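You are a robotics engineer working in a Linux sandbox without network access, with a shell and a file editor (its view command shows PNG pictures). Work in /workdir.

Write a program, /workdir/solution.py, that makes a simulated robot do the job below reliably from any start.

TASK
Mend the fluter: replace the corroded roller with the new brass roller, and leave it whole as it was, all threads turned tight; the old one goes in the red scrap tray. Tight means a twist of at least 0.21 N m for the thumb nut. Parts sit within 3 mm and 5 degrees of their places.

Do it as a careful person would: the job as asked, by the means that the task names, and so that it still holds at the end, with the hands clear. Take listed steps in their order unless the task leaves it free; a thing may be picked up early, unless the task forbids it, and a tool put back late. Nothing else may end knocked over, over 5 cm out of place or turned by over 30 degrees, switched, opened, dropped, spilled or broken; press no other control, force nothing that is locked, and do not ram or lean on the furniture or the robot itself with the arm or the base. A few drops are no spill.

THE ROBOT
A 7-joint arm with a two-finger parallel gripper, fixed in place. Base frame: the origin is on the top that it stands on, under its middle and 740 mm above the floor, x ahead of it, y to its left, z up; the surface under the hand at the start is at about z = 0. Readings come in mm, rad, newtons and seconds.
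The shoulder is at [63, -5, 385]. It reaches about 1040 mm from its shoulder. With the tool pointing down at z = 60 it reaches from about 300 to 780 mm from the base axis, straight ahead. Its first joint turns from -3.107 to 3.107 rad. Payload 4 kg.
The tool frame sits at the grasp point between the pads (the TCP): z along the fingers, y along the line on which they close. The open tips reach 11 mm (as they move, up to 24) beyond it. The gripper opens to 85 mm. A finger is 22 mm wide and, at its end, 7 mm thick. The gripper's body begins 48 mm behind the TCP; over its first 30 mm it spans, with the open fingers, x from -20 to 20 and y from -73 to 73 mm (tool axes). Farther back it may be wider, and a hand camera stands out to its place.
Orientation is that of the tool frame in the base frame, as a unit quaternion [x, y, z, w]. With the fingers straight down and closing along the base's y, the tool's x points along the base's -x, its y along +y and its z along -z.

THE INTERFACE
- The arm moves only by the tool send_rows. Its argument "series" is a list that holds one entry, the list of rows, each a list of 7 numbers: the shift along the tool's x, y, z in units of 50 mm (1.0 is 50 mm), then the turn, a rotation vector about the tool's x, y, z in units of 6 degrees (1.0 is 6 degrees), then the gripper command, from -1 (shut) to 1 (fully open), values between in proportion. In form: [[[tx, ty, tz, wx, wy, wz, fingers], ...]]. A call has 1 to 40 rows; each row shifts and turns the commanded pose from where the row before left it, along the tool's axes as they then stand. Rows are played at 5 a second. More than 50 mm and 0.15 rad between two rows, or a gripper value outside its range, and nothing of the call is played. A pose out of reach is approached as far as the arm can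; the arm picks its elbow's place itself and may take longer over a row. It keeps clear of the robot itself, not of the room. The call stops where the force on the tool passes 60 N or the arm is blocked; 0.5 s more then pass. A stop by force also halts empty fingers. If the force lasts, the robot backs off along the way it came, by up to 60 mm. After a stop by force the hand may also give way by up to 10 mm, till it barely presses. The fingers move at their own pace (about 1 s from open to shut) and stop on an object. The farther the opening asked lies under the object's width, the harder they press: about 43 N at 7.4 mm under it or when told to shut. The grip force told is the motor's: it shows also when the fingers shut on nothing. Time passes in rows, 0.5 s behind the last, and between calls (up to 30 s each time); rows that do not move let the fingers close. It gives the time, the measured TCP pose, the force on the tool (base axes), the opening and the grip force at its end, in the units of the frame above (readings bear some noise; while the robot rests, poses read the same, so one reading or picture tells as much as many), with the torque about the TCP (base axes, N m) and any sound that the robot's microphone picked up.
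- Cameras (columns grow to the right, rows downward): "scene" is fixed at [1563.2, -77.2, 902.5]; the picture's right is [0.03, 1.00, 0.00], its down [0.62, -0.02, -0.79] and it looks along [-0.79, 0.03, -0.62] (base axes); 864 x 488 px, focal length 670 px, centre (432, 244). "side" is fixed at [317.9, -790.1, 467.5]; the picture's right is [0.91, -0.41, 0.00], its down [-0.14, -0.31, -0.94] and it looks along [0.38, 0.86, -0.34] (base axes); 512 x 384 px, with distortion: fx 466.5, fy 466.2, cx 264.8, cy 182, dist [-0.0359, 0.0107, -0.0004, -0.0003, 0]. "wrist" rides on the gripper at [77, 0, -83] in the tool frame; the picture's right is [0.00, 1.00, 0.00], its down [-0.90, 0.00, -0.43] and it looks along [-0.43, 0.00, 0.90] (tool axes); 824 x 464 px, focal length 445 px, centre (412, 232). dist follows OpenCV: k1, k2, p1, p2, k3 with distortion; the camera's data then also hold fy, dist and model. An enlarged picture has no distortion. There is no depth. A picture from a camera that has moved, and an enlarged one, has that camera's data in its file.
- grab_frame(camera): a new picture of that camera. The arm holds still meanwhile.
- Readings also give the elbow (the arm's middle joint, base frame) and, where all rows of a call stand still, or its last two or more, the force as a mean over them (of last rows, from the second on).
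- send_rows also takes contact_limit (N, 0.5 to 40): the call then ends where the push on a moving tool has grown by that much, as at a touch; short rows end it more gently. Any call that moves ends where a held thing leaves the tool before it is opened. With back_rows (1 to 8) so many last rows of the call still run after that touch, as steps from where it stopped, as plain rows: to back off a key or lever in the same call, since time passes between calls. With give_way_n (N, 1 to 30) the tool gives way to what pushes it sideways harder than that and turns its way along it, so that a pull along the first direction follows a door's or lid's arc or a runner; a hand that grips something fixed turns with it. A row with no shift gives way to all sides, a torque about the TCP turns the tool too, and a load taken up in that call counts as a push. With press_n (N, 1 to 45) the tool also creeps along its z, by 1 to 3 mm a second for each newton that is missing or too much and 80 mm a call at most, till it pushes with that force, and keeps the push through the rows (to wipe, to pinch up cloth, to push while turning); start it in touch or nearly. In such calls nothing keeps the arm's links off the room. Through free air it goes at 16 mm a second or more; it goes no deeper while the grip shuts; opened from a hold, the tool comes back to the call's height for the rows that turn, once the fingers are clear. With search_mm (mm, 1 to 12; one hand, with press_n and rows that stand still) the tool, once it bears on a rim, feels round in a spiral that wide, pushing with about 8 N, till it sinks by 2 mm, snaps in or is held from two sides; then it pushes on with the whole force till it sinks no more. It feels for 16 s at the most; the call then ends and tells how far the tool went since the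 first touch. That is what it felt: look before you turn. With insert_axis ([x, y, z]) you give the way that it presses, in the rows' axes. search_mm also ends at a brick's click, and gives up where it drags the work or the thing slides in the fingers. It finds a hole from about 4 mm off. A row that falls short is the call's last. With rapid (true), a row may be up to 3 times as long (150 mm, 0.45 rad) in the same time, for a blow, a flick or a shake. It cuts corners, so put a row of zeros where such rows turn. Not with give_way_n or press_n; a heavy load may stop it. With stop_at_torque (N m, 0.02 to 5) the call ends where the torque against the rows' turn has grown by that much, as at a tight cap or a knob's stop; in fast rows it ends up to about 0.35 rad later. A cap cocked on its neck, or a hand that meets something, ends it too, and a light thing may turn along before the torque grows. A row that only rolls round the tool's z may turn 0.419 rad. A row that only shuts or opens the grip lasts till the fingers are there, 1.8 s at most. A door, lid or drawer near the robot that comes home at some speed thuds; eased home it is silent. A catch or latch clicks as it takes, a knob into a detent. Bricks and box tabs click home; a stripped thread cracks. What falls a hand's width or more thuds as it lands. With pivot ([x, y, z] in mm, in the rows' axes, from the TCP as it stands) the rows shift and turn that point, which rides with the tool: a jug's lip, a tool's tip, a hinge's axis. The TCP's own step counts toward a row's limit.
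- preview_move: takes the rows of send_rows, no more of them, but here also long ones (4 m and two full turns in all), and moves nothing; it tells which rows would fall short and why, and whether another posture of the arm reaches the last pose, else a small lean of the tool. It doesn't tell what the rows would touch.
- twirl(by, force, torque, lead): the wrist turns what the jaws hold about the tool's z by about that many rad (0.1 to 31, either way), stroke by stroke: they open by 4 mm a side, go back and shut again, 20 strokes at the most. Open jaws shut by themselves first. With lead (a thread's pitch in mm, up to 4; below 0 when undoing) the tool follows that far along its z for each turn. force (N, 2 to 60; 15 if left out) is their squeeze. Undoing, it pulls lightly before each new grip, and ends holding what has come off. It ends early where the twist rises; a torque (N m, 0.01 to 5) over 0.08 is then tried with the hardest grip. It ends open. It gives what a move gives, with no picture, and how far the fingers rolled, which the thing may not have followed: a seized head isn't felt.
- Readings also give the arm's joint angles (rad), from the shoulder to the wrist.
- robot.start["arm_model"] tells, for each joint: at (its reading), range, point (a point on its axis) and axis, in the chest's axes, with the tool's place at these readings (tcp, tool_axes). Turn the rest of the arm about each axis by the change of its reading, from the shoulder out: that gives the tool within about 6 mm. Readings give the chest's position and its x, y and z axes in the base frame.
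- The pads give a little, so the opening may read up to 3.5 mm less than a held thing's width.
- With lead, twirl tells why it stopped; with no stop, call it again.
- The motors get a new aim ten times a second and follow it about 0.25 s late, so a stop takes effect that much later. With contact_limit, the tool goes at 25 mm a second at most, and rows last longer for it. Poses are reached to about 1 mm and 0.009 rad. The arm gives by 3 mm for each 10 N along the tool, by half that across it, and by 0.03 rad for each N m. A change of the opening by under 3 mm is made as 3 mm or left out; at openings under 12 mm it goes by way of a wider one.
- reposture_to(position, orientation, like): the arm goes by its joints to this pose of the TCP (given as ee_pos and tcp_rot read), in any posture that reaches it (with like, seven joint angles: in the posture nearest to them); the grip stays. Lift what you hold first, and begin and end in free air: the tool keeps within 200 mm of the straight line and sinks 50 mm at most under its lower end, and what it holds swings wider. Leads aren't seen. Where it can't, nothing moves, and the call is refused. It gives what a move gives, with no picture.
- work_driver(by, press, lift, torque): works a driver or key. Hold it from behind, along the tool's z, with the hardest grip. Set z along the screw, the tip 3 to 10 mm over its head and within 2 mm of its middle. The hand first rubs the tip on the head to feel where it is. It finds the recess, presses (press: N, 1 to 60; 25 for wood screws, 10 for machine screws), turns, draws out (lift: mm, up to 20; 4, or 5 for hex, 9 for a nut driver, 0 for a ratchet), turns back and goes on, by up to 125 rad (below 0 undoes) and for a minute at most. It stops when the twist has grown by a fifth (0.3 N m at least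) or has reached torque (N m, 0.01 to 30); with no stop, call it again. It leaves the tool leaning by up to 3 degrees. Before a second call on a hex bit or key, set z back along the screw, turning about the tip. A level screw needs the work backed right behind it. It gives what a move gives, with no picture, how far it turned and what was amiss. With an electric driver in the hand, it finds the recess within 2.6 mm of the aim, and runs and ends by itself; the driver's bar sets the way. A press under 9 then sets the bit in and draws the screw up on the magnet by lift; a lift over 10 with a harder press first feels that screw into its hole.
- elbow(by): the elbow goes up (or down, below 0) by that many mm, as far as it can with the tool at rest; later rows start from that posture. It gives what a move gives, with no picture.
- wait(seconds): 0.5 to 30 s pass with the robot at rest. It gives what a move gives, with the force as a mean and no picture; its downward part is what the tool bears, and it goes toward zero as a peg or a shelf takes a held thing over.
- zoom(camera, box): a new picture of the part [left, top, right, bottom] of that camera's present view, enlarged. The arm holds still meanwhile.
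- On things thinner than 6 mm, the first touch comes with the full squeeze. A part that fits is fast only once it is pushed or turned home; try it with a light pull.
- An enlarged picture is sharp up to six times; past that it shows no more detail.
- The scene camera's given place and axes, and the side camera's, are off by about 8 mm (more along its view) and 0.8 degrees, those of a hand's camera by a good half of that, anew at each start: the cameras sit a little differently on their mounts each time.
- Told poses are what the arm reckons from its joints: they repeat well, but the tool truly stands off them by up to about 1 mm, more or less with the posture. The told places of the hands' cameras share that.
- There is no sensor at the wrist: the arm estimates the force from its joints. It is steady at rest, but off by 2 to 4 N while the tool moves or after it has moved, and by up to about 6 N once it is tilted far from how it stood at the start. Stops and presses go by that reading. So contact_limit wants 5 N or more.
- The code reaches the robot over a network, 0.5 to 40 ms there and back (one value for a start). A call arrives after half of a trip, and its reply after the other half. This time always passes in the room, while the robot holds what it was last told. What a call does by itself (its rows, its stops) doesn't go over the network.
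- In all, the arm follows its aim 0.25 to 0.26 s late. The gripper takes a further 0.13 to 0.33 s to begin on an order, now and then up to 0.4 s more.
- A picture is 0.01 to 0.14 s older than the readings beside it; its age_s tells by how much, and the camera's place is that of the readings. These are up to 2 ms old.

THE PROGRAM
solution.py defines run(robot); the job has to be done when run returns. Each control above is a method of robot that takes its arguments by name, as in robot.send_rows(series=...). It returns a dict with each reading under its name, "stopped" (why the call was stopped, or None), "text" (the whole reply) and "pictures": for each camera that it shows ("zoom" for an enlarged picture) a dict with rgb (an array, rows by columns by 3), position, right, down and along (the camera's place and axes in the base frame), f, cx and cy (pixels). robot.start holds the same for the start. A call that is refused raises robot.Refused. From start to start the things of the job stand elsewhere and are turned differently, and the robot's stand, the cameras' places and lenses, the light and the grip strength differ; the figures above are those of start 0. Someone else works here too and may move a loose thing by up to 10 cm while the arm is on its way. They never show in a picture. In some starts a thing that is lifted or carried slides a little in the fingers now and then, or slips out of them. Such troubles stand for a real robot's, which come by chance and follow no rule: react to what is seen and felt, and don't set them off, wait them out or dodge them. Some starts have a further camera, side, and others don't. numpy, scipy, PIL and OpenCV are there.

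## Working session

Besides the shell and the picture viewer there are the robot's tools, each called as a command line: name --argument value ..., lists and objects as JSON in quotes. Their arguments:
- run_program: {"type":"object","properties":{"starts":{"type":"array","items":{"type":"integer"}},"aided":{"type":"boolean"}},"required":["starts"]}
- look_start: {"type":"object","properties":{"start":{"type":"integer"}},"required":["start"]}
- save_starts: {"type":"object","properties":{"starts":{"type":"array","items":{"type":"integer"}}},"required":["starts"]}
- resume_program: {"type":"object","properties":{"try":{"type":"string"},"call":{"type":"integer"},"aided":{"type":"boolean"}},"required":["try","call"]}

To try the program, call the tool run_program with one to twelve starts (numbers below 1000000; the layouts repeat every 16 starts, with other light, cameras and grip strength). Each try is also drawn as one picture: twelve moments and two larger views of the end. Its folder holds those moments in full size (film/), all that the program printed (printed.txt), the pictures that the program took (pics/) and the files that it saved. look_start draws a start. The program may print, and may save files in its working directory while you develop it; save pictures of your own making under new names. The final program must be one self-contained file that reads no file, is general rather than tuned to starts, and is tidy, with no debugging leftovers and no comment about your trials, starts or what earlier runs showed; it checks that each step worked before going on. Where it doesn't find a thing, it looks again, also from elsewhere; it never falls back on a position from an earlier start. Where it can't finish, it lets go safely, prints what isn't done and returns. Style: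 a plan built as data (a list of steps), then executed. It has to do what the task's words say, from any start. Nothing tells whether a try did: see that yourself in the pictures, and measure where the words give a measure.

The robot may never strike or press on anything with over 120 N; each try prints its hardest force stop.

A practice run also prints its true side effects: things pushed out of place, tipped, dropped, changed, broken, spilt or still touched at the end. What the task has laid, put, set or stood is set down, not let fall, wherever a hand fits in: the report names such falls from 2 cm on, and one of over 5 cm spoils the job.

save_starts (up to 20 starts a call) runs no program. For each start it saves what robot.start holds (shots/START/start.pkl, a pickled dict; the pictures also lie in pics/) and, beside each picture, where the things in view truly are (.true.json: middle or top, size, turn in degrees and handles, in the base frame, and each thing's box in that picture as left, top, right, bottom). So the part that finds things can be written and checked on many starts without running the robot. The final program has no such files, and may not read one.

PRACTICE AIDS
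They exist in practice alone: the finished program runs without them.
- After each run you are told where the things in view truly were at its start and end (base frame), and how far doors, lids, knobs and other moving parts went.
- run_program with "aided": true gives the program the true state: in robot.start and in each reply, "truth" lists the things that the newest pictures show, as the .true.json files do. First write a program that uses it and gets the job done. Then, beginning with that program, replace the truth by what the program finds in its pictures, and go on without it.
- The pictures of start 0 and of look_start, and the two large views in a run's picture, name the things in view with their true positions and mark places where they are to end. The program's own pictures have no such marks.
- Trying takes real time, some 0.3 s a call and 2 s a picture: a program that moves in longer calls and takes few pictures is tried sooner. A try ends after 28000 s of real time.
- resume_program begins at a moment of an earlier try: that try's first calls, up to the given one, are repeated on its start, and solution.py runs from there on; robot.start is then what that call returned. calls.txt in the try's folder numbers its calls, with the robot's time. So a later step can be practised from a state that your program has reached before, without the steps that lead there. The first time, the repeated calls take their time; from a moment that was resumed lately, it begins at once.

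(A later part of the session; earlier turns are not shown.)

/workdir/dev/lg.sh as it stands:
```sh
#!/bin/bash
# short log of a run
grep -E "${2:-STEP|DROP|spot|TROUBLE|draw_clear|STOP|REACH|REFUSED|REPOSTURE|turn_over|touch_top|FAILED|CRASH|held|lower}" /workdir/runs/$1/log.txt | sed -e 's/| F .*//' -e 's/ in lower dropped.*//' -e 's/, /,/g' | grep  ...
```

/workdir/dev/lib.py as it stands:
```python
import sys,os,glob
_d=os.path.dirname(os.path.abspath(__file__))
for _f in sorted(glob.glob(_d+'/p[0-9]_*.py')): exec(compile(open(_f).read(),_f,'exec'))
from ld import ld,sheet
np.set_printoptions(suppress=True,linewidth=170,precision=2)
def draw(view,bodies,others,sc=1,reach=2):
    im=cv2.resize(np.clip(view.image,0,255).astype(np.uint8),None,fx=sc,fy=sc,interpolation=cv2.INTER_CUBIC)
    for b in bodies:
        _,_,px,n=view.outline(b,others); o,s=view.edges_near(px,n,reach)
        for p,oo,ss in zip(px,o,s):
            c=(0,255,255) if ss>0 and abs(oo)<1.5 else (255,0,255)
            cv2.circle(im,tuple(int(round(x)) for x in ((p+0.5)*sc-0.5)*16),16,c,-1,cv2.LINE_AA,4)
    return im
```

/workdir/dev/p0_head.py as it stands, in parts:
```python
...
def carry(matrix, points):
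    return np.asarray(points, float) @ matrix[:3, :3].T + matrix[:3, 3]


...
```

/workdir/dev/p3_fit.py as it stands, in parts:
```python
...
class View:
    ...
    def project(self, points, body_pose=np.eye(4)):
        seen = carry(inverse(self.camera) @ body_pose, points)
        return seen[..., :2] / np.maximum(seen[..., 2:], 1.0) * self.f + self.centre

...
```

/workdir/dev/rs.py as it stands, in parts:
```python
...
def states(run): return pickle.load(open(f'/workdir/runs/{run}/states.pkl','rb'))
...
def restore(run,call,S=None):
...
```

```bash
cd /workdir; dev/lg.sh 027_start28 'STEP|DROP|spot|TROUBLE|inspect|grasp|draw_clear|STOP|REACH|REFUSED|REPOSTURE|turn_over|touch_top|FAILED|CRASH|held|lower' | sed -n '/STEP 13/,$p' | head -90
```

```text
 375 747.5 STEP 13 move far nut far stud [0.1,0.8,0.4,1.4,-0.3,1.0,0.3]
 379 753.6 inspect far nut 0.97 [-45.1,105.1,23.0,0.0,-0.0] ERR [-0.2,-0.6,0.0] yaw 3.1 tilt 0 
 379 753.6 grasp cost 0.0 clash -2.7 [0.0,-0.0,12.0,0.0] open 43.4 lean 0
 386 765.3 !! DROP far nut [-50.1,60.5,149.1,-55.0,0.0]
 396 775.1 spot far nut 2 0.16 [-54.7,16.7,136.4,120.3,-0.1] up 1.00 ERR [-13.3,-14.8,91.4] yaw 6.4 tilt 90
 399 783.3 spot far nut 3 0.39 [-54.7,16.7,136.4,120.3,-0.1] up 1.00 ERR [-13.3,-14.8,91.4] yaw 6.4 tilt 90
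 402 794.8 spot far nut 4 0.80 [-46.0,27.4,40.5,116.2,-0.0] up 0.01 ERR [1.8,-1.0,2.4] yaw 2.3 tilt 90
 405 806.7 inspect far nut 0.00 [-46.0,27.4,40.5,116.2,-0.0] ERR [1.8,-1.0,2.4] yaw 2.3 tilt 90 
 405 806.7 !! TROUBLE in find the far nut is not to be seen [-45.4,26.9,165.2,-60.3,0.0] 85.2
 415 814.8 spot far nut 2 0.23 [-46.0,27.4,40.5,116.2,-0.0] up 0.01 ERR [1.8,-1.0,2.4] yaw 2.3 tilt 90
 418 822.7 spot far nut 3 0.50 [-46.1,26.7,40.4,114.8,-0.0] up 0.01 ERR [1.7,-1.9,2.4] yaw 0.9 tilt 90
 421 834.1 spot far nut 4 0.84 [-46.2,27.5,40.8,114.7,-0.0] up 0.01 ERR [1.6,-1.1,2.8] yaw 0.8 tilt 90
 424 845.8 inspect far nut 0.00 [-46.2,27.5,40.8,114.7,-0.0] ERR [1.6,-1.1,2.8] yaw 0.8 tilt 90 
 424 845.8 !! TROUBLE in find the far nut is not to be seen [-45.3,26.8,165.6,-60.4,-0.1] 85.2
 434 853.7 spot far nut 2 0.63 [-86.0,69.7,27.0,169.9,-3.2] up 0.53 ERR [-45.4,32.3,-14.7] yaw 56.0 tilt 90
 437 861.8 spot far nut 3 0.54 [-38.5,27.0,70.7,178.6,-0.0] up 0.01 ERR [3.1,2.6,32.6] yaw 64.7 tilt 90
 440 873.3 spot far nut 4 0.83 [-46.1,27.1,41.6,114.7,-0.0] up 0.02 ERR [1.7,-1.5,3.5] yaw 0.8 tilt 90
 443 884.9 inspect far nut 0.00 [-46.1,27.1,41.6,114.7,-0.0] ERR [1.7,-1.5,3.5] yaw 0.8 tilt 90 
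 443 884.9 !! TROUBLE in find the far nut is not to be seen [-45.2,27.2,166.0,-60.4,-0.2] 85.2
 453 892.6 spot far nut 2 0.21 [-46.1,27.1,41.6,114.7,-0.0] up 0.02 ERR [1.7,-1.5,3.5] yaw 0.8 tilt 90
 456 900.6 spot far nut 3 0.69 [-35.4,27.7,71.9,-170.1,3.1] up -0.54 ERR [5.3,2.1,37.7] yaw 76.0 tilt 90
 459 912.3 spot far nut 4 0.85 [-46.4,28.2,40.0,115.4,0.0] up -0.01 ERR [1.4,-0.3,2.1] yaw 1.5 tilt 90
 462 924.3 inspect far nut 0.00 [-46.4,28.2,40.0,115.4,0.0] ERR [1.4,-0.3,2.1] yaw 1.5 tilt 90 
 462 924.3 !! TROUBLE in find the far nut is not to be seen [-46.3,28.4,166.5,-60.3,0.0] 85.2
 472 933.5 spot far nut 2 0.24 [-46.4,28.2,40.0,115.4,0.0] up -0.01 ERR [1.4,-0.3,2.1] yaw 1.5 tilt 90
 475 941.8 spot far nut 3 0.53 [-46.3,26.9,39.8,114.0,0.0] up 0.01 ERR [1.6,-1.8,1.7] yaw 0.0 tilt 90
 478 953.1 spot far nut 4 0.87 [-46.2,26.9,40.2,113.9,0.0] up 0.01 ERR [1.7,-1.8,2.1] yaw -0.0 tilt 90
 481 964.8 inspect far nut 0.00 [-46.2,26.9,40.2,113.9,0.0] ERR [1.7,-1.8,2.1] yaw -0.0 tilt 90 
 481 964.8 !! TROUBLE in find the far nut is not to be seen [-46.0,27.1,166.7,-60.2,0.3] 85.2
 491 972.7 spot far nut 2 0.13 [-46.2,26.9,40.2,113.9,0.0] up 0.01 ERR [1.7,-1.8,2.1] yaw -0.0 tilt 90
 494 980.7 spot far nut 3 0.54 [-46.5,27.0,40.1,113.5,0.0] up 0.02 ERR [1.4,-1.7,1.9] yaw -0.4 tilt 90
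 497 992.5 spot far nut 4 0.85 [-46.4,27.2,40.3,113.9,0.0] up 0.02 ERR [1.5,-1.4,2.2] yaw -0.0 tilt 90
 500 1004.0 inspect far nut 0.00 [-46.4,27.2,40.3,113.9,0.0] ERR [1.5,-1.4,2.2] yaw -0.0 tilt 90 
 500 1004.0 !! TROUBLE in find the far nut is not to be seen [-46.3,26.5,166.7,-60.3,0.2] 85.2
 510 1011.9 spot far nut 2 0.22 [-46.4,27.2,40.3,113.9,0.0] up 0.02 ERR [1.5,-1.4,2.2] yaw -0.0 tilt 90
 513 1019.9 spot far nut 3 0.49 [-46.4,27.2,40.3,113.9,0.0] up 0.02 ERR [1.5,-1.4,2.2] yaw -0.0 tilt 90
 516 1031.5 spot far nut 4 0.85 [-45.8,26.7,41.1,115.5,-0.0] up 0.01 ERR [1.9,-1.8,3.0] yaw 1.6 tilt 90
 519 1043.0 inspect far nut 0.00 [-45.8,26.7,41.1,115.5,-0.0] ERR [1.9,-1.8,3.0] yaw 1.6 tilt 90 
 519 1043.0 !! TROUBLE in find the far nut is not to be seen [-46.3,26.4,166.9,-60.2,-0.1] 85.2
 529 1052.2 spot far nut 2 0.16 [-45.8,26.7,41.1,115.5,-0.0] up 0.01 ERR [1.9,-1.8,3.0] yaw 1.6 tilt 90
 532 1060.3 spot far nut 3 0.49 [-45.8,26.7,41.1,115.5,-0.0] up 0.01 ERR [1.9,-1.8,3.0] yaw 1.6 tilt 90
 535 1071.7 spot far nut 4 0.81 [-46.3,27.0,41.1,114.0,-0.0] up 0.01 ERR [1.6,-1.6,3.0] yaw 0.1 tilt 90
 538 1083.1 inspect far nut 0.00 [-46.3,27.0,41.1,114.0,-0.0] ERR [1.6,-1.6,3.0] yaw 0.1 tilt 90 
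 538 1083.1 !! TROUBLE in find the far nut is not to be seen [-45.9,26.6,166.7,-60.4,-0.1] 85.2
 548 1093.9 spot far nut 2 0.16 [-46.3,27.0,41.1,114.0,-0.0] up 0.01 ERR [1.6,-1.6,3.0] yaw 0.1 tilt 90
 551 1101.8 spot far nut 3 0.59 [-35.1,27.1,47.1,179.4,-0.0] up 0.00 ERR [6.4,2.6,9.0] yaw 65.5 tilt 90
 554 1113.1 spot far nut 4 0.83 [-46.5,27.8,40.4,115.8,-0.0] up 0.01 ERR [1.2,-0.6,2.3] yaw 1.9 tilt 90
 557 1124.3 inspect far nut 0.00 [-46.5,27.8,40.4,115.8,-0.0] ERR [1.2,-0.6,2.3] yaw 1.9 tilt 90 
 557 1124.3 !! TROUBLE in find the far nut is not to be seen [-45.9,28.0,166.3,-60.3,-0.1] 85.2
 567 1132.2 spot far nut 2 0.19 [-46.5,27.8,40.4,115.8,-0.0] up 0.01 ERR [1.2,-0.6,2.3] yaw 1.9 tilt 90
 570 1139.8 spot far nut 3 0.51 [-46.6,26.7,40.3,114.3,-0.0] up 0.01 ERR [1.3,-1.9,2.2] yaw 0.4 tilt 90
 573 1150.9 spot far nut 4 0.87 [-46.7,27.8,41.4,113.6,-0.0] up 0.01 ERR [1.2,-0.8,3.3] yaw -0.3 tilt 90
 576 1162.8 inspect far nut 0.00 [-46.7,27.8,41.4,113.6,-0.0] ERR [1.2,-0.8,3.3] yaw -0.3 tilt 90 
 576 1162.8 !! TROUBLE in find the far nut is not to be seen [-45.9,27.8,166.7,-60.3,-0.2] 85.2
 586 1170.8 spot far nut 2 0.26 [-46.7,27.8,41.4,113.6,-0.0] up 0.01 ERR [1.2,-0.8,3.3] yaw -0.3 tilt 90
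 589 1178.5 spot far nut 3 0.52 [-46.4,26.7,41.1,113.8,-0.0] up 0.02 ERR [1.5,-1.9,3.0] yaw -0.1 tilt 90
 592 1189.6 spot far nut 4 0.84 [-47.1,28.6,40.1,110.9,-0.0] up -0.01 ERR [0.9,-0.4,2.1] yaw -3.0 tilt 90
 595 1200.9 inspect far nut 0.00 [-47.1,28.6,40.1,110.9,-0.0] ERR [0.9,-0.4,2.1] yaw -3.0 tilt 90 
 595 1200.9 !! TROUBLE in find the far nut is not to be seen [-46.6,28.5,166.6,-60.0,0.1] 85.2
 595 1200.9 !! FAILED the far nut is not to be seen
 595 1200.9 STEP 14 recover [-0.4,0.7,-0.1,1.8,0.1,0.7,-0.1]
```

```bash
cd /workdir; dev/lg.sh 027_start19 'STEP|DROP|spot|TROUBLE|draw_clear|STOP|REACH|REFUSED|REPOSTURE|turn_over|FAILED|CRASH|SOUND'; for r in runs/027_*; do echo $r $(grep -c DROP $r/log.txt) $(grep -c "TROUBLE" $r/log.txt) $(grep -c SOUND $r/log.txt); done
```

```text
 0 0.0 STEP 0 survey [0.3,0.5,0.8,1.4,-0.4,1.4,-2.6]
 10 16.1 spot tray 2 0.96 [178.7,-114.8,9.0,-3.7,-0.0] up 1.00 ERR [1.7,1.0,-0.0] yaw 0.3 tilt 0
 10 16.1 STEP 1 unscrew knob-side nut [0.2,0.6,0.3,1.7,-0.2,0.8,-0.6]
 54 127.0 STEP 2 move knob-side nut knob-side mat [-0.5,1.0,-1.0,1.8,1.0,1.0,1.6]
 57 133.6 !! DROP knob-side nut [45.0,105.0,144.2,-140.0,0.0]
 57 133.6 !! TROUBLE in feel dropped [45.0,104.8,140.6,-140.1,0.1] 51.9
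 68 143.5 spot knob-side nut 2 0.99 [44.3,104.0,23.0,0.0,-0.0] up 1.00 ERR [-0.1,0.4,0.0] yaw -76.9 tilt 0
 87 178.7 STEP 3 unscrew far nut [-0.3,0.7,-0.2,2.1,0.5,0.3,-0.4]
 126 278.9 STEP 4 move far nut far mat [-0.6,1.0,-0.9,1.6,0.9,1.0,1.8]
 129 286.7 !! DROP far nut [-45.0,105.0,109.5,-150.0,0.0]
 129 286.7 !! TROUBLE in feel dropped [-44.9,105.1,106.6,-150.0,0.0] 51.6
 140 297.3 spot far nut 2 0.98 [-45.9,104.5,24.1,44.9,-0.0] up 1.00 ERR [0.3,-0.6,1.1] yaw 61.0 tilt 0
 162 337.7 STEP 5 move yoke bars [-0.4,0.8,-0.2,1.9,0.3,0.5,-0.3]
 178 364.0 !! DROP yoke [-235.0,-5.0,42.8,-180.0,-0.0]
 178 364.0 !! TROUBLE in feel dropped [-235.0,-5.2,40.7,179.9,0.0] 75.9
 189 376.2 spot yoke 2 0.97 [-234.1,-5.4,34.9,0.0,-0.0] up 1.00 ERR [0.2,-0.5,1.1] yaw 0.1 tilt 0
 208 419.2 STEP 6 move top roller left cradle [-0.3,1.2,-0.0,0.9,0.0,1.1,-0.5]
 221 438.5 !! DROP top roller [-235.0,95.0,136.3,180.0,0.0]
 221 438.5 !! TROUBLE in feel dropped [-235.4,94.6,131.5,179.9,0.1] 47.7
 232 449.4 spot top roller 2 0.94 [-233.8,95.7,33.8,0.1,-0.0] up 1.00 ERR [-0.6,-0.5,0.8] yaw 0.2 tilt 116
 251 487.6 STEP 7 move corroded roller scrap tray [-0.4,1.0,0.1,1.2,-0.1,0.9,-0.4]
 268 511.8 !! DROP corroded roller [66.2,-130.3,260.0,-90.0,-0.0]
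 268 511.8 !! TROUBLE in find dropped [66.3,-130.1,259.6,-90.0,-0.2] 47.7
 277 518.8 spot corroded roller 2 0.77 [38.9,-139.7,22.7,93.9,-0.0] up 1.00 ERR [0.5,-0.1,0.7] yaw 0.0 tilt 101
 280 526.9 spot corroded roller 3 0.81 [38.7,-139.3,21.7,94.0,0.0] up 1.00 ERR [0.3,0.3,-0.3] yaw 0.0 tilt 101
 300 561.5 spot tray 2 0.95 [177.6,-117.2,9.0,-3.9,0.0] up 1.00 ERR [0.6,-1.4,0.0] yaw 0.2 tilt 0
 314 587.6 STEP 8 move brass roller lower bearings [0.5,0.8,0.2,1.8,-0.2,0.6,-1.1]
 326 608.0 !! DROP brass roller [74.2,-2.2,165.0,180.0,-0.0]
 336 618.3 spot brass roller 2 0.91 [152.5,13.4,22.5,69.9,-0.0] up 1.00 ERR [0.1,-0.3,0.5] yaw -0.0 tilt 109
 359 663.8 STEP 9 move top roller upper bearings [0.1,0.8,0.2,1.8,-0.2,0.6,-0.6]
 380 697.3 STEP 10 move yoke top of the frame [0.1,0.7,0.2,1.8,-0.2,0.7,-0.6]
 401 731.7 STEP 11 move knob-side nut knob-side stud [0.1,0.7,0.2,1.7,-0.2,0.7,-0.6]
 420 757.3 STEP 12 tighten knob-side nut knob-side stud [0.1,0.6,-0.0,1.8,0.0,0.7,-0.0]
 462 876.7 STEP 13 move far nut far stud [0.3,0.6,0.3,1.8,-0.3,0.7,0.2]
 477 898.5 !! DROP far nut [-55.9,16.5,139.5,-140.0,-0.0]
 477 898.5 !! TROUBLE in feel dropped [-56.3,17.3,137.5,-140.2,-0.1] 51.6
 488 909.9 spot far nut 2 0.97 [-54.9,16.5,121.5,44.9,-0.0] up 1.00 ERR [-0.1,-0.9,0.5] yaw -62.0 tilt 0
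 506 938.1 STEP 14 tighten far nut far stud [0.1,0.7,0.4,1.6,-0.3,0.9,0.3]
 548 1080.7 STEP 15 confirm corroded roller scrap tray [0.0,0.7,0.2,1.6,-0.2,0.8,0.2]
 555 1089.0 STEP 16 withdraw [0.7,0.8,0.4,1.8,-0.5,0.6,-0.9]
runs/027_start1 5 5 0
runs/027_start10 5 5 0
runs/027_start16 4 5 0
runs/027_start19 7 7 0
runs/027_start25 5 6 0
runs/027_start28 3 15 0
runs/027_start30 2 2 0
runs/027_start4 2 2 0
runs/027_start6 4 5 0
runs/027_start7 5 5 0
```

```bash
cd /workdir; for r in runs/022_start23 runs/027_*; do echo "== $r"; awk '/DROP|TROUBLE.*slipped/{d=$0; w=1} /spot/{if(w && $4!="tray"){sub(/ERR.*/,""); print d " ->" $0; w=0}}' $r/log.txt | sed -e 's/!! //' -e 's/, /,/g' -e 's/spot [a-z -]* 2//' | tr -s ' ' | cut -c1-150; done
```

```text
== runs/022_start23
 53 128.7 DROP knob-side nut [45.0,105.0,93.3,-40.0,-0.0] -> 64 139.7 0.99 [46.8,121.1,24.6,135.1,-0.0] up 1.00 
 125 280.0 TROUBLE in lower the part slipped out of the fingers [-45.9,90.7,167.5,-27.9,0.1] 0.0 -> 135 289.6 0.89 [-76.7,62.2,17.2,-167.9,5.0] up -0.
 145 310.6 DROP far nut [-77.7,73.2,71.6,-87.3,24.7] -> 156 321.4 0.91 [-77.8,61.1,18.0,168.2,-5.5] up -0.87 
 211 450.8 TROUBLE in lift the part slipped out of the fingers [-27.8,113.7,157.6,3.0,-44.9] 0.0 -> 221 461.9 0.98 [-27.4,100.5,9.2,135.1,0.0] up -1.0
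 342 692.3 DROP corroded roller [291.1,61.8,222.0,0.2,0.0] -> 351 700.4 0.94 [292.2,63.5,22.4,1.3,0.0] up 1.00 
 450 863.0 DROP top roller [-156.8,63.3,165.0,0.1,-0.0] -> 460 872.7 0.90 [-143.2,68.8,25.2,19.6,3.5] up 1.00 
 493 938.3 TROUBLE in lower the part slipped out of the fingers [-141.2,-2.7,164.9,-0.3,-0.4] 18.2 -> 503 950.1 0.97 [-221.7,-5.7,34.9,-0.7,0.0] up 1.
 534 1013.2 DROP knob-side nut [54.7,-16.8,165.1,-50.1,0.0] -> 544 1023.7 0.89 [-14.8,-70.0,25.7,112.9,0.0] up 0.01 
 593 1131.3 TROUBLE in lift the part slipped out of the fingers [80.8,105.7,103.5,0.1,54.5] 0.0 -> 604 1146.5 0.96 [90.4,107.2,10.1,-44.9,0.0] up -1.0
== runs/027_start1
 128 290.4 DROP yoke [-235.0,-5.0,101.6,0.0,-0.0] -> 139 301.9 0.94 [-235.1,-5.5,34.5,-0.0,-0.0] up 1.00 
 194 394.4 DROP top roller [-195.8,79.4,165.0,0.0,-0.0] -> 204 405.5 0.84 [-234.5,101.2,39.0,7.2,6.0] up 0.99 
 273 518.2 DROP brass roller [180.3,-3.7,165.0,-0.0,0.0] -> 283 528.4 0.92 [198.3,66.3,21.0,-5.4,0.0] up 1.00 
 315 589.3 DROP top roller [-234.7,95.4,132.0,-0.1,0.0] -> 326 599.6 0.88 [-236.0,94.7,33.4,-0.2,0.0] up 1.00 
 439 857.1 DROP far nut [-49.0,60.7,149.0,-54.9,-0.0] -> 449 865.2 0.52 [-117.1,175.4,7.6,-177.6,-1.8] up -0.67 
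== runs/027_start10
 102 248.1 DROP far nut [-45.0,105.0,119.4,-150.0,-0.0] -> 113 258.5 0.95 [-45.7,104.1,23.6,45.0,-0.0] up 1.00 
 195 391.6 DROP corroded roller [73.6,-103.8,260.0,-104.9,0.0] -> 204 398.7 0.80 [72.9,-109.4,23.5,78.8,2.6] up 1.00 
 278 520.8 DROP top roller [-39.2,15.5,165.0,179.9,-0.0] -> 288 532.0 0.85 [7.6,-57.5,40.5,106.4,25.2] up 0.90 
 320 595.5 DROP yoke [-100.4,-2.8,165.0,179.9,-0.0] -> 330 606.3 0.78 [38.7,197.6,21.0,-10.9,11.7] up 0.73 
 364 684.1 DROP knob-side nut [45.5,104.2,78.3,-140.0,0.0] -> 375 694.9 0.96 [47.7,101.3,23.0,-0.0,-0.0] up 1.00 
== runs/027_start16
 51 121.3 DROP knob-side nut [45.6,97.8,149.0,-32.3,0.0] -> 61 130.6 0.99 [46.1,103.9,23.0,-180.0,-0.0] up 1.00 
 145 307.1 DROP yoke [-235.0,-5.0,96.8,0.0,-0.0] -> 156 318.7 0.97 [-235.4,-4.1,35.1,-0.1,0.0] up 1.00 
 303 571.8 DROP yoke [-216.3,-87.0,108.8,3.5,-0.2] -> 314 584.0 0.94 [-216.1,-65.7,30.6,4.3,0.1] up 0.89 
 351 684.8 DROP knob-side nut [45.3,106.0,78.3,-40.0,-0.0] -> 362 695.5 0.98 [46.3,106.2,24.1,135.0,-0.0] up 1.00 
== runs/027_start19
 57 133.6 DROP knob-side nut [45.0,105.0,144.2,-140.0,0.0] -> 68 143.5 0.99 [44.3,104.0,23.0,0.0,-0.0] up 1.00 
 129 286.7 DROP far nut [-45.0,105.0,109.5,-150.0,0.0] -> 140 297.3 0.98 [-45.9,104.5,24.1,44.9,-0.0] up 1.00 
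 178 364.0 DROP yoke [-235.0,-5.0,42.8,-180.0,-0.0] -> 189 376.2 0.97 [-234.1,-5.4,34.9,0.0,-0.0] up 1.00 
 221 438.5 DROP top roller [-235.0,95.0,136.3,180.0,0.0] -> 232 449.4 0.94 [-233.8,95.7,33.8,0.1,-0.0] up 1.00 
 268 511.8 DROP corroded roller [66.2,-130.3,260.0,-90.0,-0.0] -> 277 518.8 0.77 [38.9,-139.7,22.7,93.9,-0.0] up 1.00 
 326 608.0 DROP brass roller [74.2,-2.2,165.0,180.0,-0.0] -> 336 618.3 0.91 [152.5,13.4,22.5,69.9,-0.0] up 1.00 
 477 898.5 DROP far nut [-55.9,16.5,139.5,-140.0,-0.0] -> 488 909.9 0.97 [-54.9,16.5,121.5,44.9,-0.0] up 1.00 
== runs/027_start25
 143 309.6 DROP top roller [-235.0,95.0,93.1,-180.0,-0.0] -> 154 321.8 0.96 [-236.0,94.8,32.9,-0.1,0.0] up 1.00 
 247 487.6 DROP top roller [-197.0,79.9,165.0,180.0,-0.0] -> 257 497.6 0.86 [-189.0,38.5,24.5,-26.1,3.4] up 1.00 
 350 686.9 DROP yoke [-220.1,-72.3,62.3,-174.2,21.8] -> 361 699.9 0.95 [-226.5,-71.3,30.1,-3.3,-0.2] up 0.90 
 459 917.8 DROP knob-side nut [45.5,105.3,125.5,-130.0,0.0] -> 470 929.2 0.98 [36.7,116.2,23.0,45.1,-0.0] up 1.00 
 546 1109.5 DROP far nut [-55.3,17.0,133.1,-130.0,0.0] -> 557 1119.9 0.97 [-55.5,17.1,121.0,-0.0,0.0] up 1.00 
== runs/027_start28
 52 133.5 TROUBLE in feel the part slipped out of the fingers [44.1,103.9,55.7,-49.6,0.2] 0.0 -> 63 144.7 0.99 [44.5,104.4,24.3,134.9,-0.0] up 1.00 
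 143 311.1 DROP yoke [-38.8,-1.5,165.0,-0.2,-0.0] -> 153 321.2 0.86 [-67.7,-71.0,30.4,2.6,0.0] up 0.89 
 303 576.6 DROP knob-side nut [45.1,104.7,137.2,-50.0,-0.0] -> 313 585.4 0.97 [46.1,104.2,23.0,180.0,-0.0] up 1.00 
 386 765.3 DROP far nut [-50.1,60.5,149.1,-55.0,0.0] -> 396 775.1 0.16 [-54.7,16.7,136.4,120.3,-0.1] up 1.00 
== runs/027_start30
 124 278.3 DROP yoke [-235.0,-5.0,106.5,0.0,0.0] -> 135 289.9 0.99 [-238.0,-4.8,34.6,-0.3,-0.0] up 1.00 
 346 701.9 DROP far nut [-51.7,45.9,149.0,-56.5,-0.0] -> 356 711.1 1.00 [-47.7,92.0,24.2,135.1,-0.0] up 1.00 
== runs/027_start4
 148 320.6 DROP top roller [-117.2,47.7,165.0,-0.1,-0.0] -> 158 330.6 0.80 [-140.2,64.3,25.0,13.4,3.3] up 1.00 
 238 469.3 DROP brass roller [0.7,0.2,71.4,0.1,0.0] -> 249 481.4 0.76 [0.2,-0.3,46.4,0.3,-0.0] up 1.00 
== runs/027_start6
 51 123.9 DROP knob-side nut [45.6,97.8,149.0,-32.1,0.0] -> 61 133.0 0.91 [44.9,98.8,22.9,90.0,-0.0] up 1.00 
 121 270.6 DROP far nut [-47.8,80.6,149.0,-11.9,0.0] -> 131 280.1 0.92 [-46.9,82.7,23.5,90.0,-0.0] up 1.00 
 182 362.5 DROP top roller [-1.0,0.8,134.9,-0.2,-0.0] -> 192 372.8 0.88 [-2.6,0.5,72.5,0.1,-0.0] up 1.00 
 223 428.1 DROP corroded roller [-0.7,0.8,121.9,-0.4,-0.0] -> 234 439.3 0.85 [0.0,0.4,46.6,0.1,0.0] up 1.00 
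 305 553.3 TROUBLE in lift the part slipped out of the fingers [-235.9,94.4,104.4,-0.1,-0.2] 0.0 -> 316 565.1 0.82 [-235.0,95.0,33.4,0.1,0.0] up 1.00 
== runs/027_start7
 51 124.9 DROP knob-side nut [45.0,105.0,134.3,-50.0,0.0] -> 62 136.4 0.96 [45.6,105.8,23.0,-180.0,-0.0] up 1.00 
 126 286.4 DROP far nut [-45.0,105.0,79.8,-50.0,-0.0] -> 137 297.3 0.98 [-45.9,105.6,24.8,134.9,-0.0] up 1.00 
 174 360.4 DROP yoke [-235.7,-5.1,62.4,-0.0,-0.0] -> 185 373.5 0.97 [-234.4,-5.3,34.8,0.2,0.0] up 1.00 
 271 517.6 DROP brass roller [224.7,-5.6,76.9,0.1,-0.0] -> 282 529.6 0.94 [225.9,-4.4,33.4,0.1,-0.0] up 1.00 
 356 655.5 DROP knob-side nut [48.4,64.5,149.0,-43.3,-0.0] -> 366 664.4 0.97 [22.2,84.4,24.0,134.9,-0.0] up 1.00 
```

```bash
cd /workdir/dev; cat ld.py; cat > /tmp/v1.py <<'EOF'
import sys; sys.path.insert(0,'/workdir/dev')
from rs import *
run='027_start28'; S=states(run); ims=[]
for c in (396,399,402,405):
    j,v,st=restore(run,c,S)
    p=v.project(carry(j.bench.board.pose,[(-47,28,38)]))[0].astype(int)
    im=np.clip(v.image,0,255).astype(np.uint8); x0,y0=np.clip(p-(130,100),0,(824-260,464-200))
    ims.append(cv2.resize(im[y0:y0+200,x0:x0+260],None,fx=2.5,fy=2.5,interpolation=cv2.INTER_CUBIC))
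cv2.imwrite('/tmp/m.png',np.vstack([np.hstack(ims[:2]),np.hstack(ims[2:])])[...,::-1])
EOF
python3 /tmp/v1.py
```

```text
import pickle, cv2, glob, numpy as np, sys
def ld(f):
    d=pickle.load(open(f,'rb')); p=d['pic']
    if p['rgb'].ndim<3: p['rgb']=cv2.imdecode(p['rgb'],1)
    return d
def sheet(ims,out='/tmp/m.png',cols=2,sc=1.0,names=None):
    ims=[cv2.resize(i,None,fx=sc,fy=sc,interpolation=cv2.INTER_AREA if sc<=1 else cv2.INTER_CUBIC) for i in ims]
    h=max(i.shape[0] for i in ims);w=max(i.shape[1] for i in ims); rows=(len(ims)+cols-1)//cols
    M=np.zeros((rows*h,cols*w,3),np.uint8)
    for k,i in enumerate(ims):
        y,x=k//cols*h,k%cols*w; M[y:y+i.shape[0],x:x+i.shape[1]]=i[...,::-1]
        if names: cv2.putText(M,names[k],(x+3,y+12),0,0.45,(255,255,0),1)
    cv2.imwrite(out,M)
if __name__=='__main__':
    fs=sys.argv[3:]; sheet([ld(f)['pic']['rgb'] for f in fs],cols=int(sys.argv[1]),sc=float(sys.argv[2]),names=[f[-34:-4] for f in fs])
```

View /tmp/m.png

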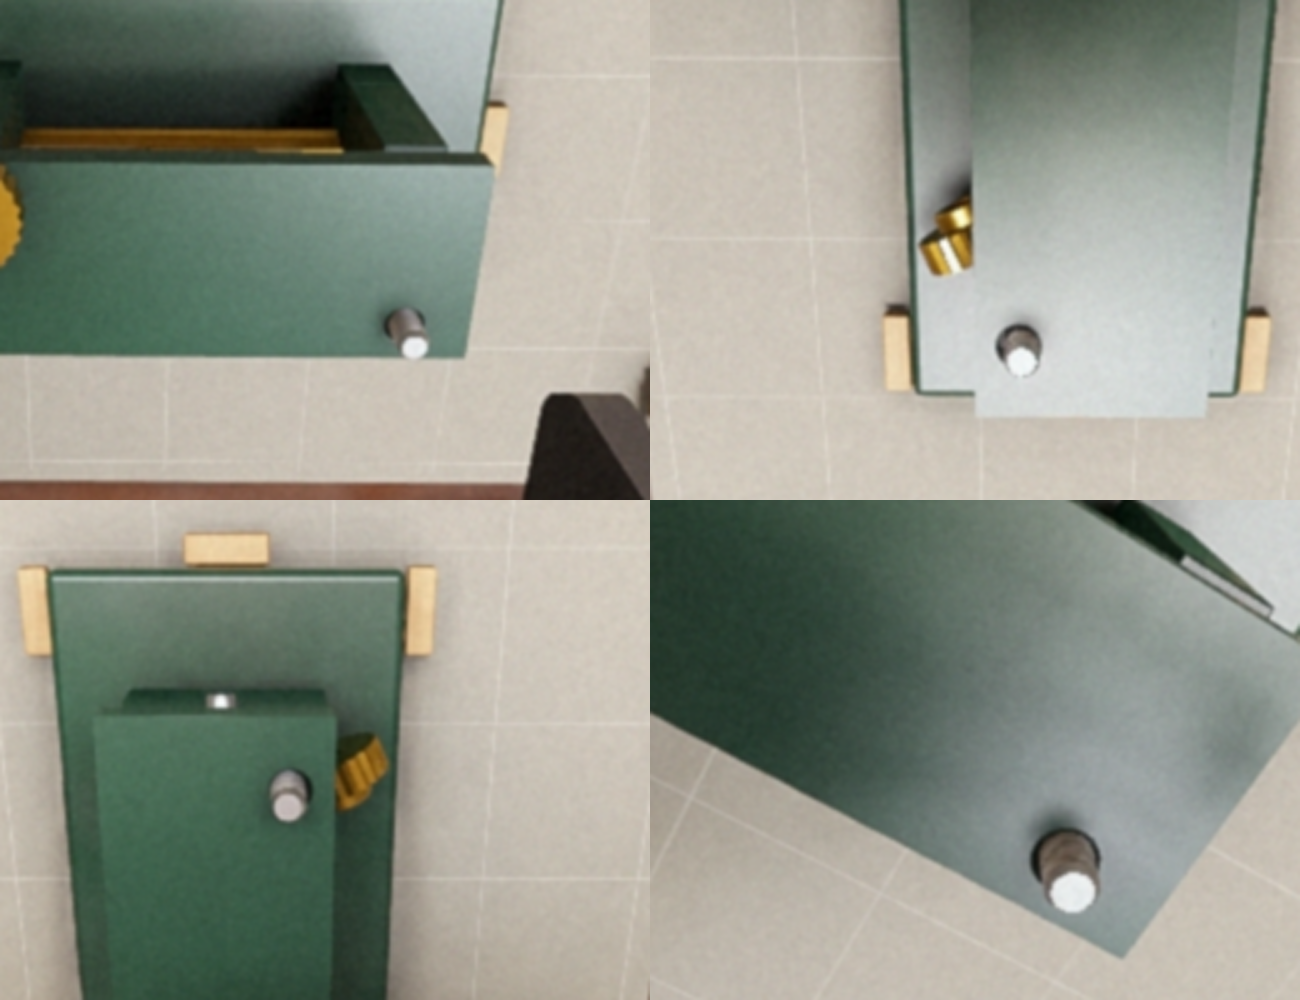

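```bash
cd /workdir/dev; cat x_flip.py; grep -n "hemmed_in\|kind.width\|NUT.width" p4_bench.py p5_job.py
```

```text
def _flip(job, name):
    nut = job.bench.named[name]; job.find(nut)
    nut.pose = nut.pose @ pose(z=-9) @ FINGERS_DOWN
    for _ in range(2):
        g, r = job.bench.turnover(nut)
        job.turn_over(nut, g, raised(r, -5 * _))
    _log('FLIPPED')
PLAN[11:] = [(_flip, 'knob-side nut'), PLAN[11], PLAN[12], (_flip, 'far nut'), PLAN[13], PLAN[14], PLAN[15], PLAN[16]]
p4_bench.py:97:        self.missed = self.hemmed_in = False
p4_bench.py:362:        return min((self.rate(relief, twin @ grip, inverse(grip), part.kind.width, penalty)
p4_bench.py:369:        relief, openings = self.relief(part), (part.kind.width, part.kind.width + RELEASE)
p4_bench.py:391:        if not (nut.hemmed_in or relief.crowds(foot, 25) or abs(tilt - quarters * QUARTER) > 0.3):
p4_bench.py:399:        tilt, left, width, middle = tilt_of(nut.pose), quarters * QUARTER, NUT.width, pose(z=-NUT_RIM / 2)
p5_job.py:94:        part.pose, part.hemmed_in = pose(*13 * way) @ part.pose, False
p5_job.py:103:            part.missed = part.hemmed_in = True
p5_job.py:113:        return abs(self.arm.width - part.kind.width) < 3 and self.arm.reading["gripper_force"] > 8
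p5_job.py:121:        part.held, part.hemmed_in, part.tried_in_vain, part.pose = True, False, [], grasp.in_hand
p5_job.py:153:            if part.seat is None and (grasp.clash > 0.5 or part.hemmed_in and not toppled) and draws < 3:
p5_job.py:195:        self.arm.grip(part.kind.width + RELEASE)
p5_job.py:259:            self.close_on(nut, NUT.width - 3.4)
p5_job.py:300:                if part.seat == seat or (part.hemmed_in and self.bench.sits(part, seat)):
```

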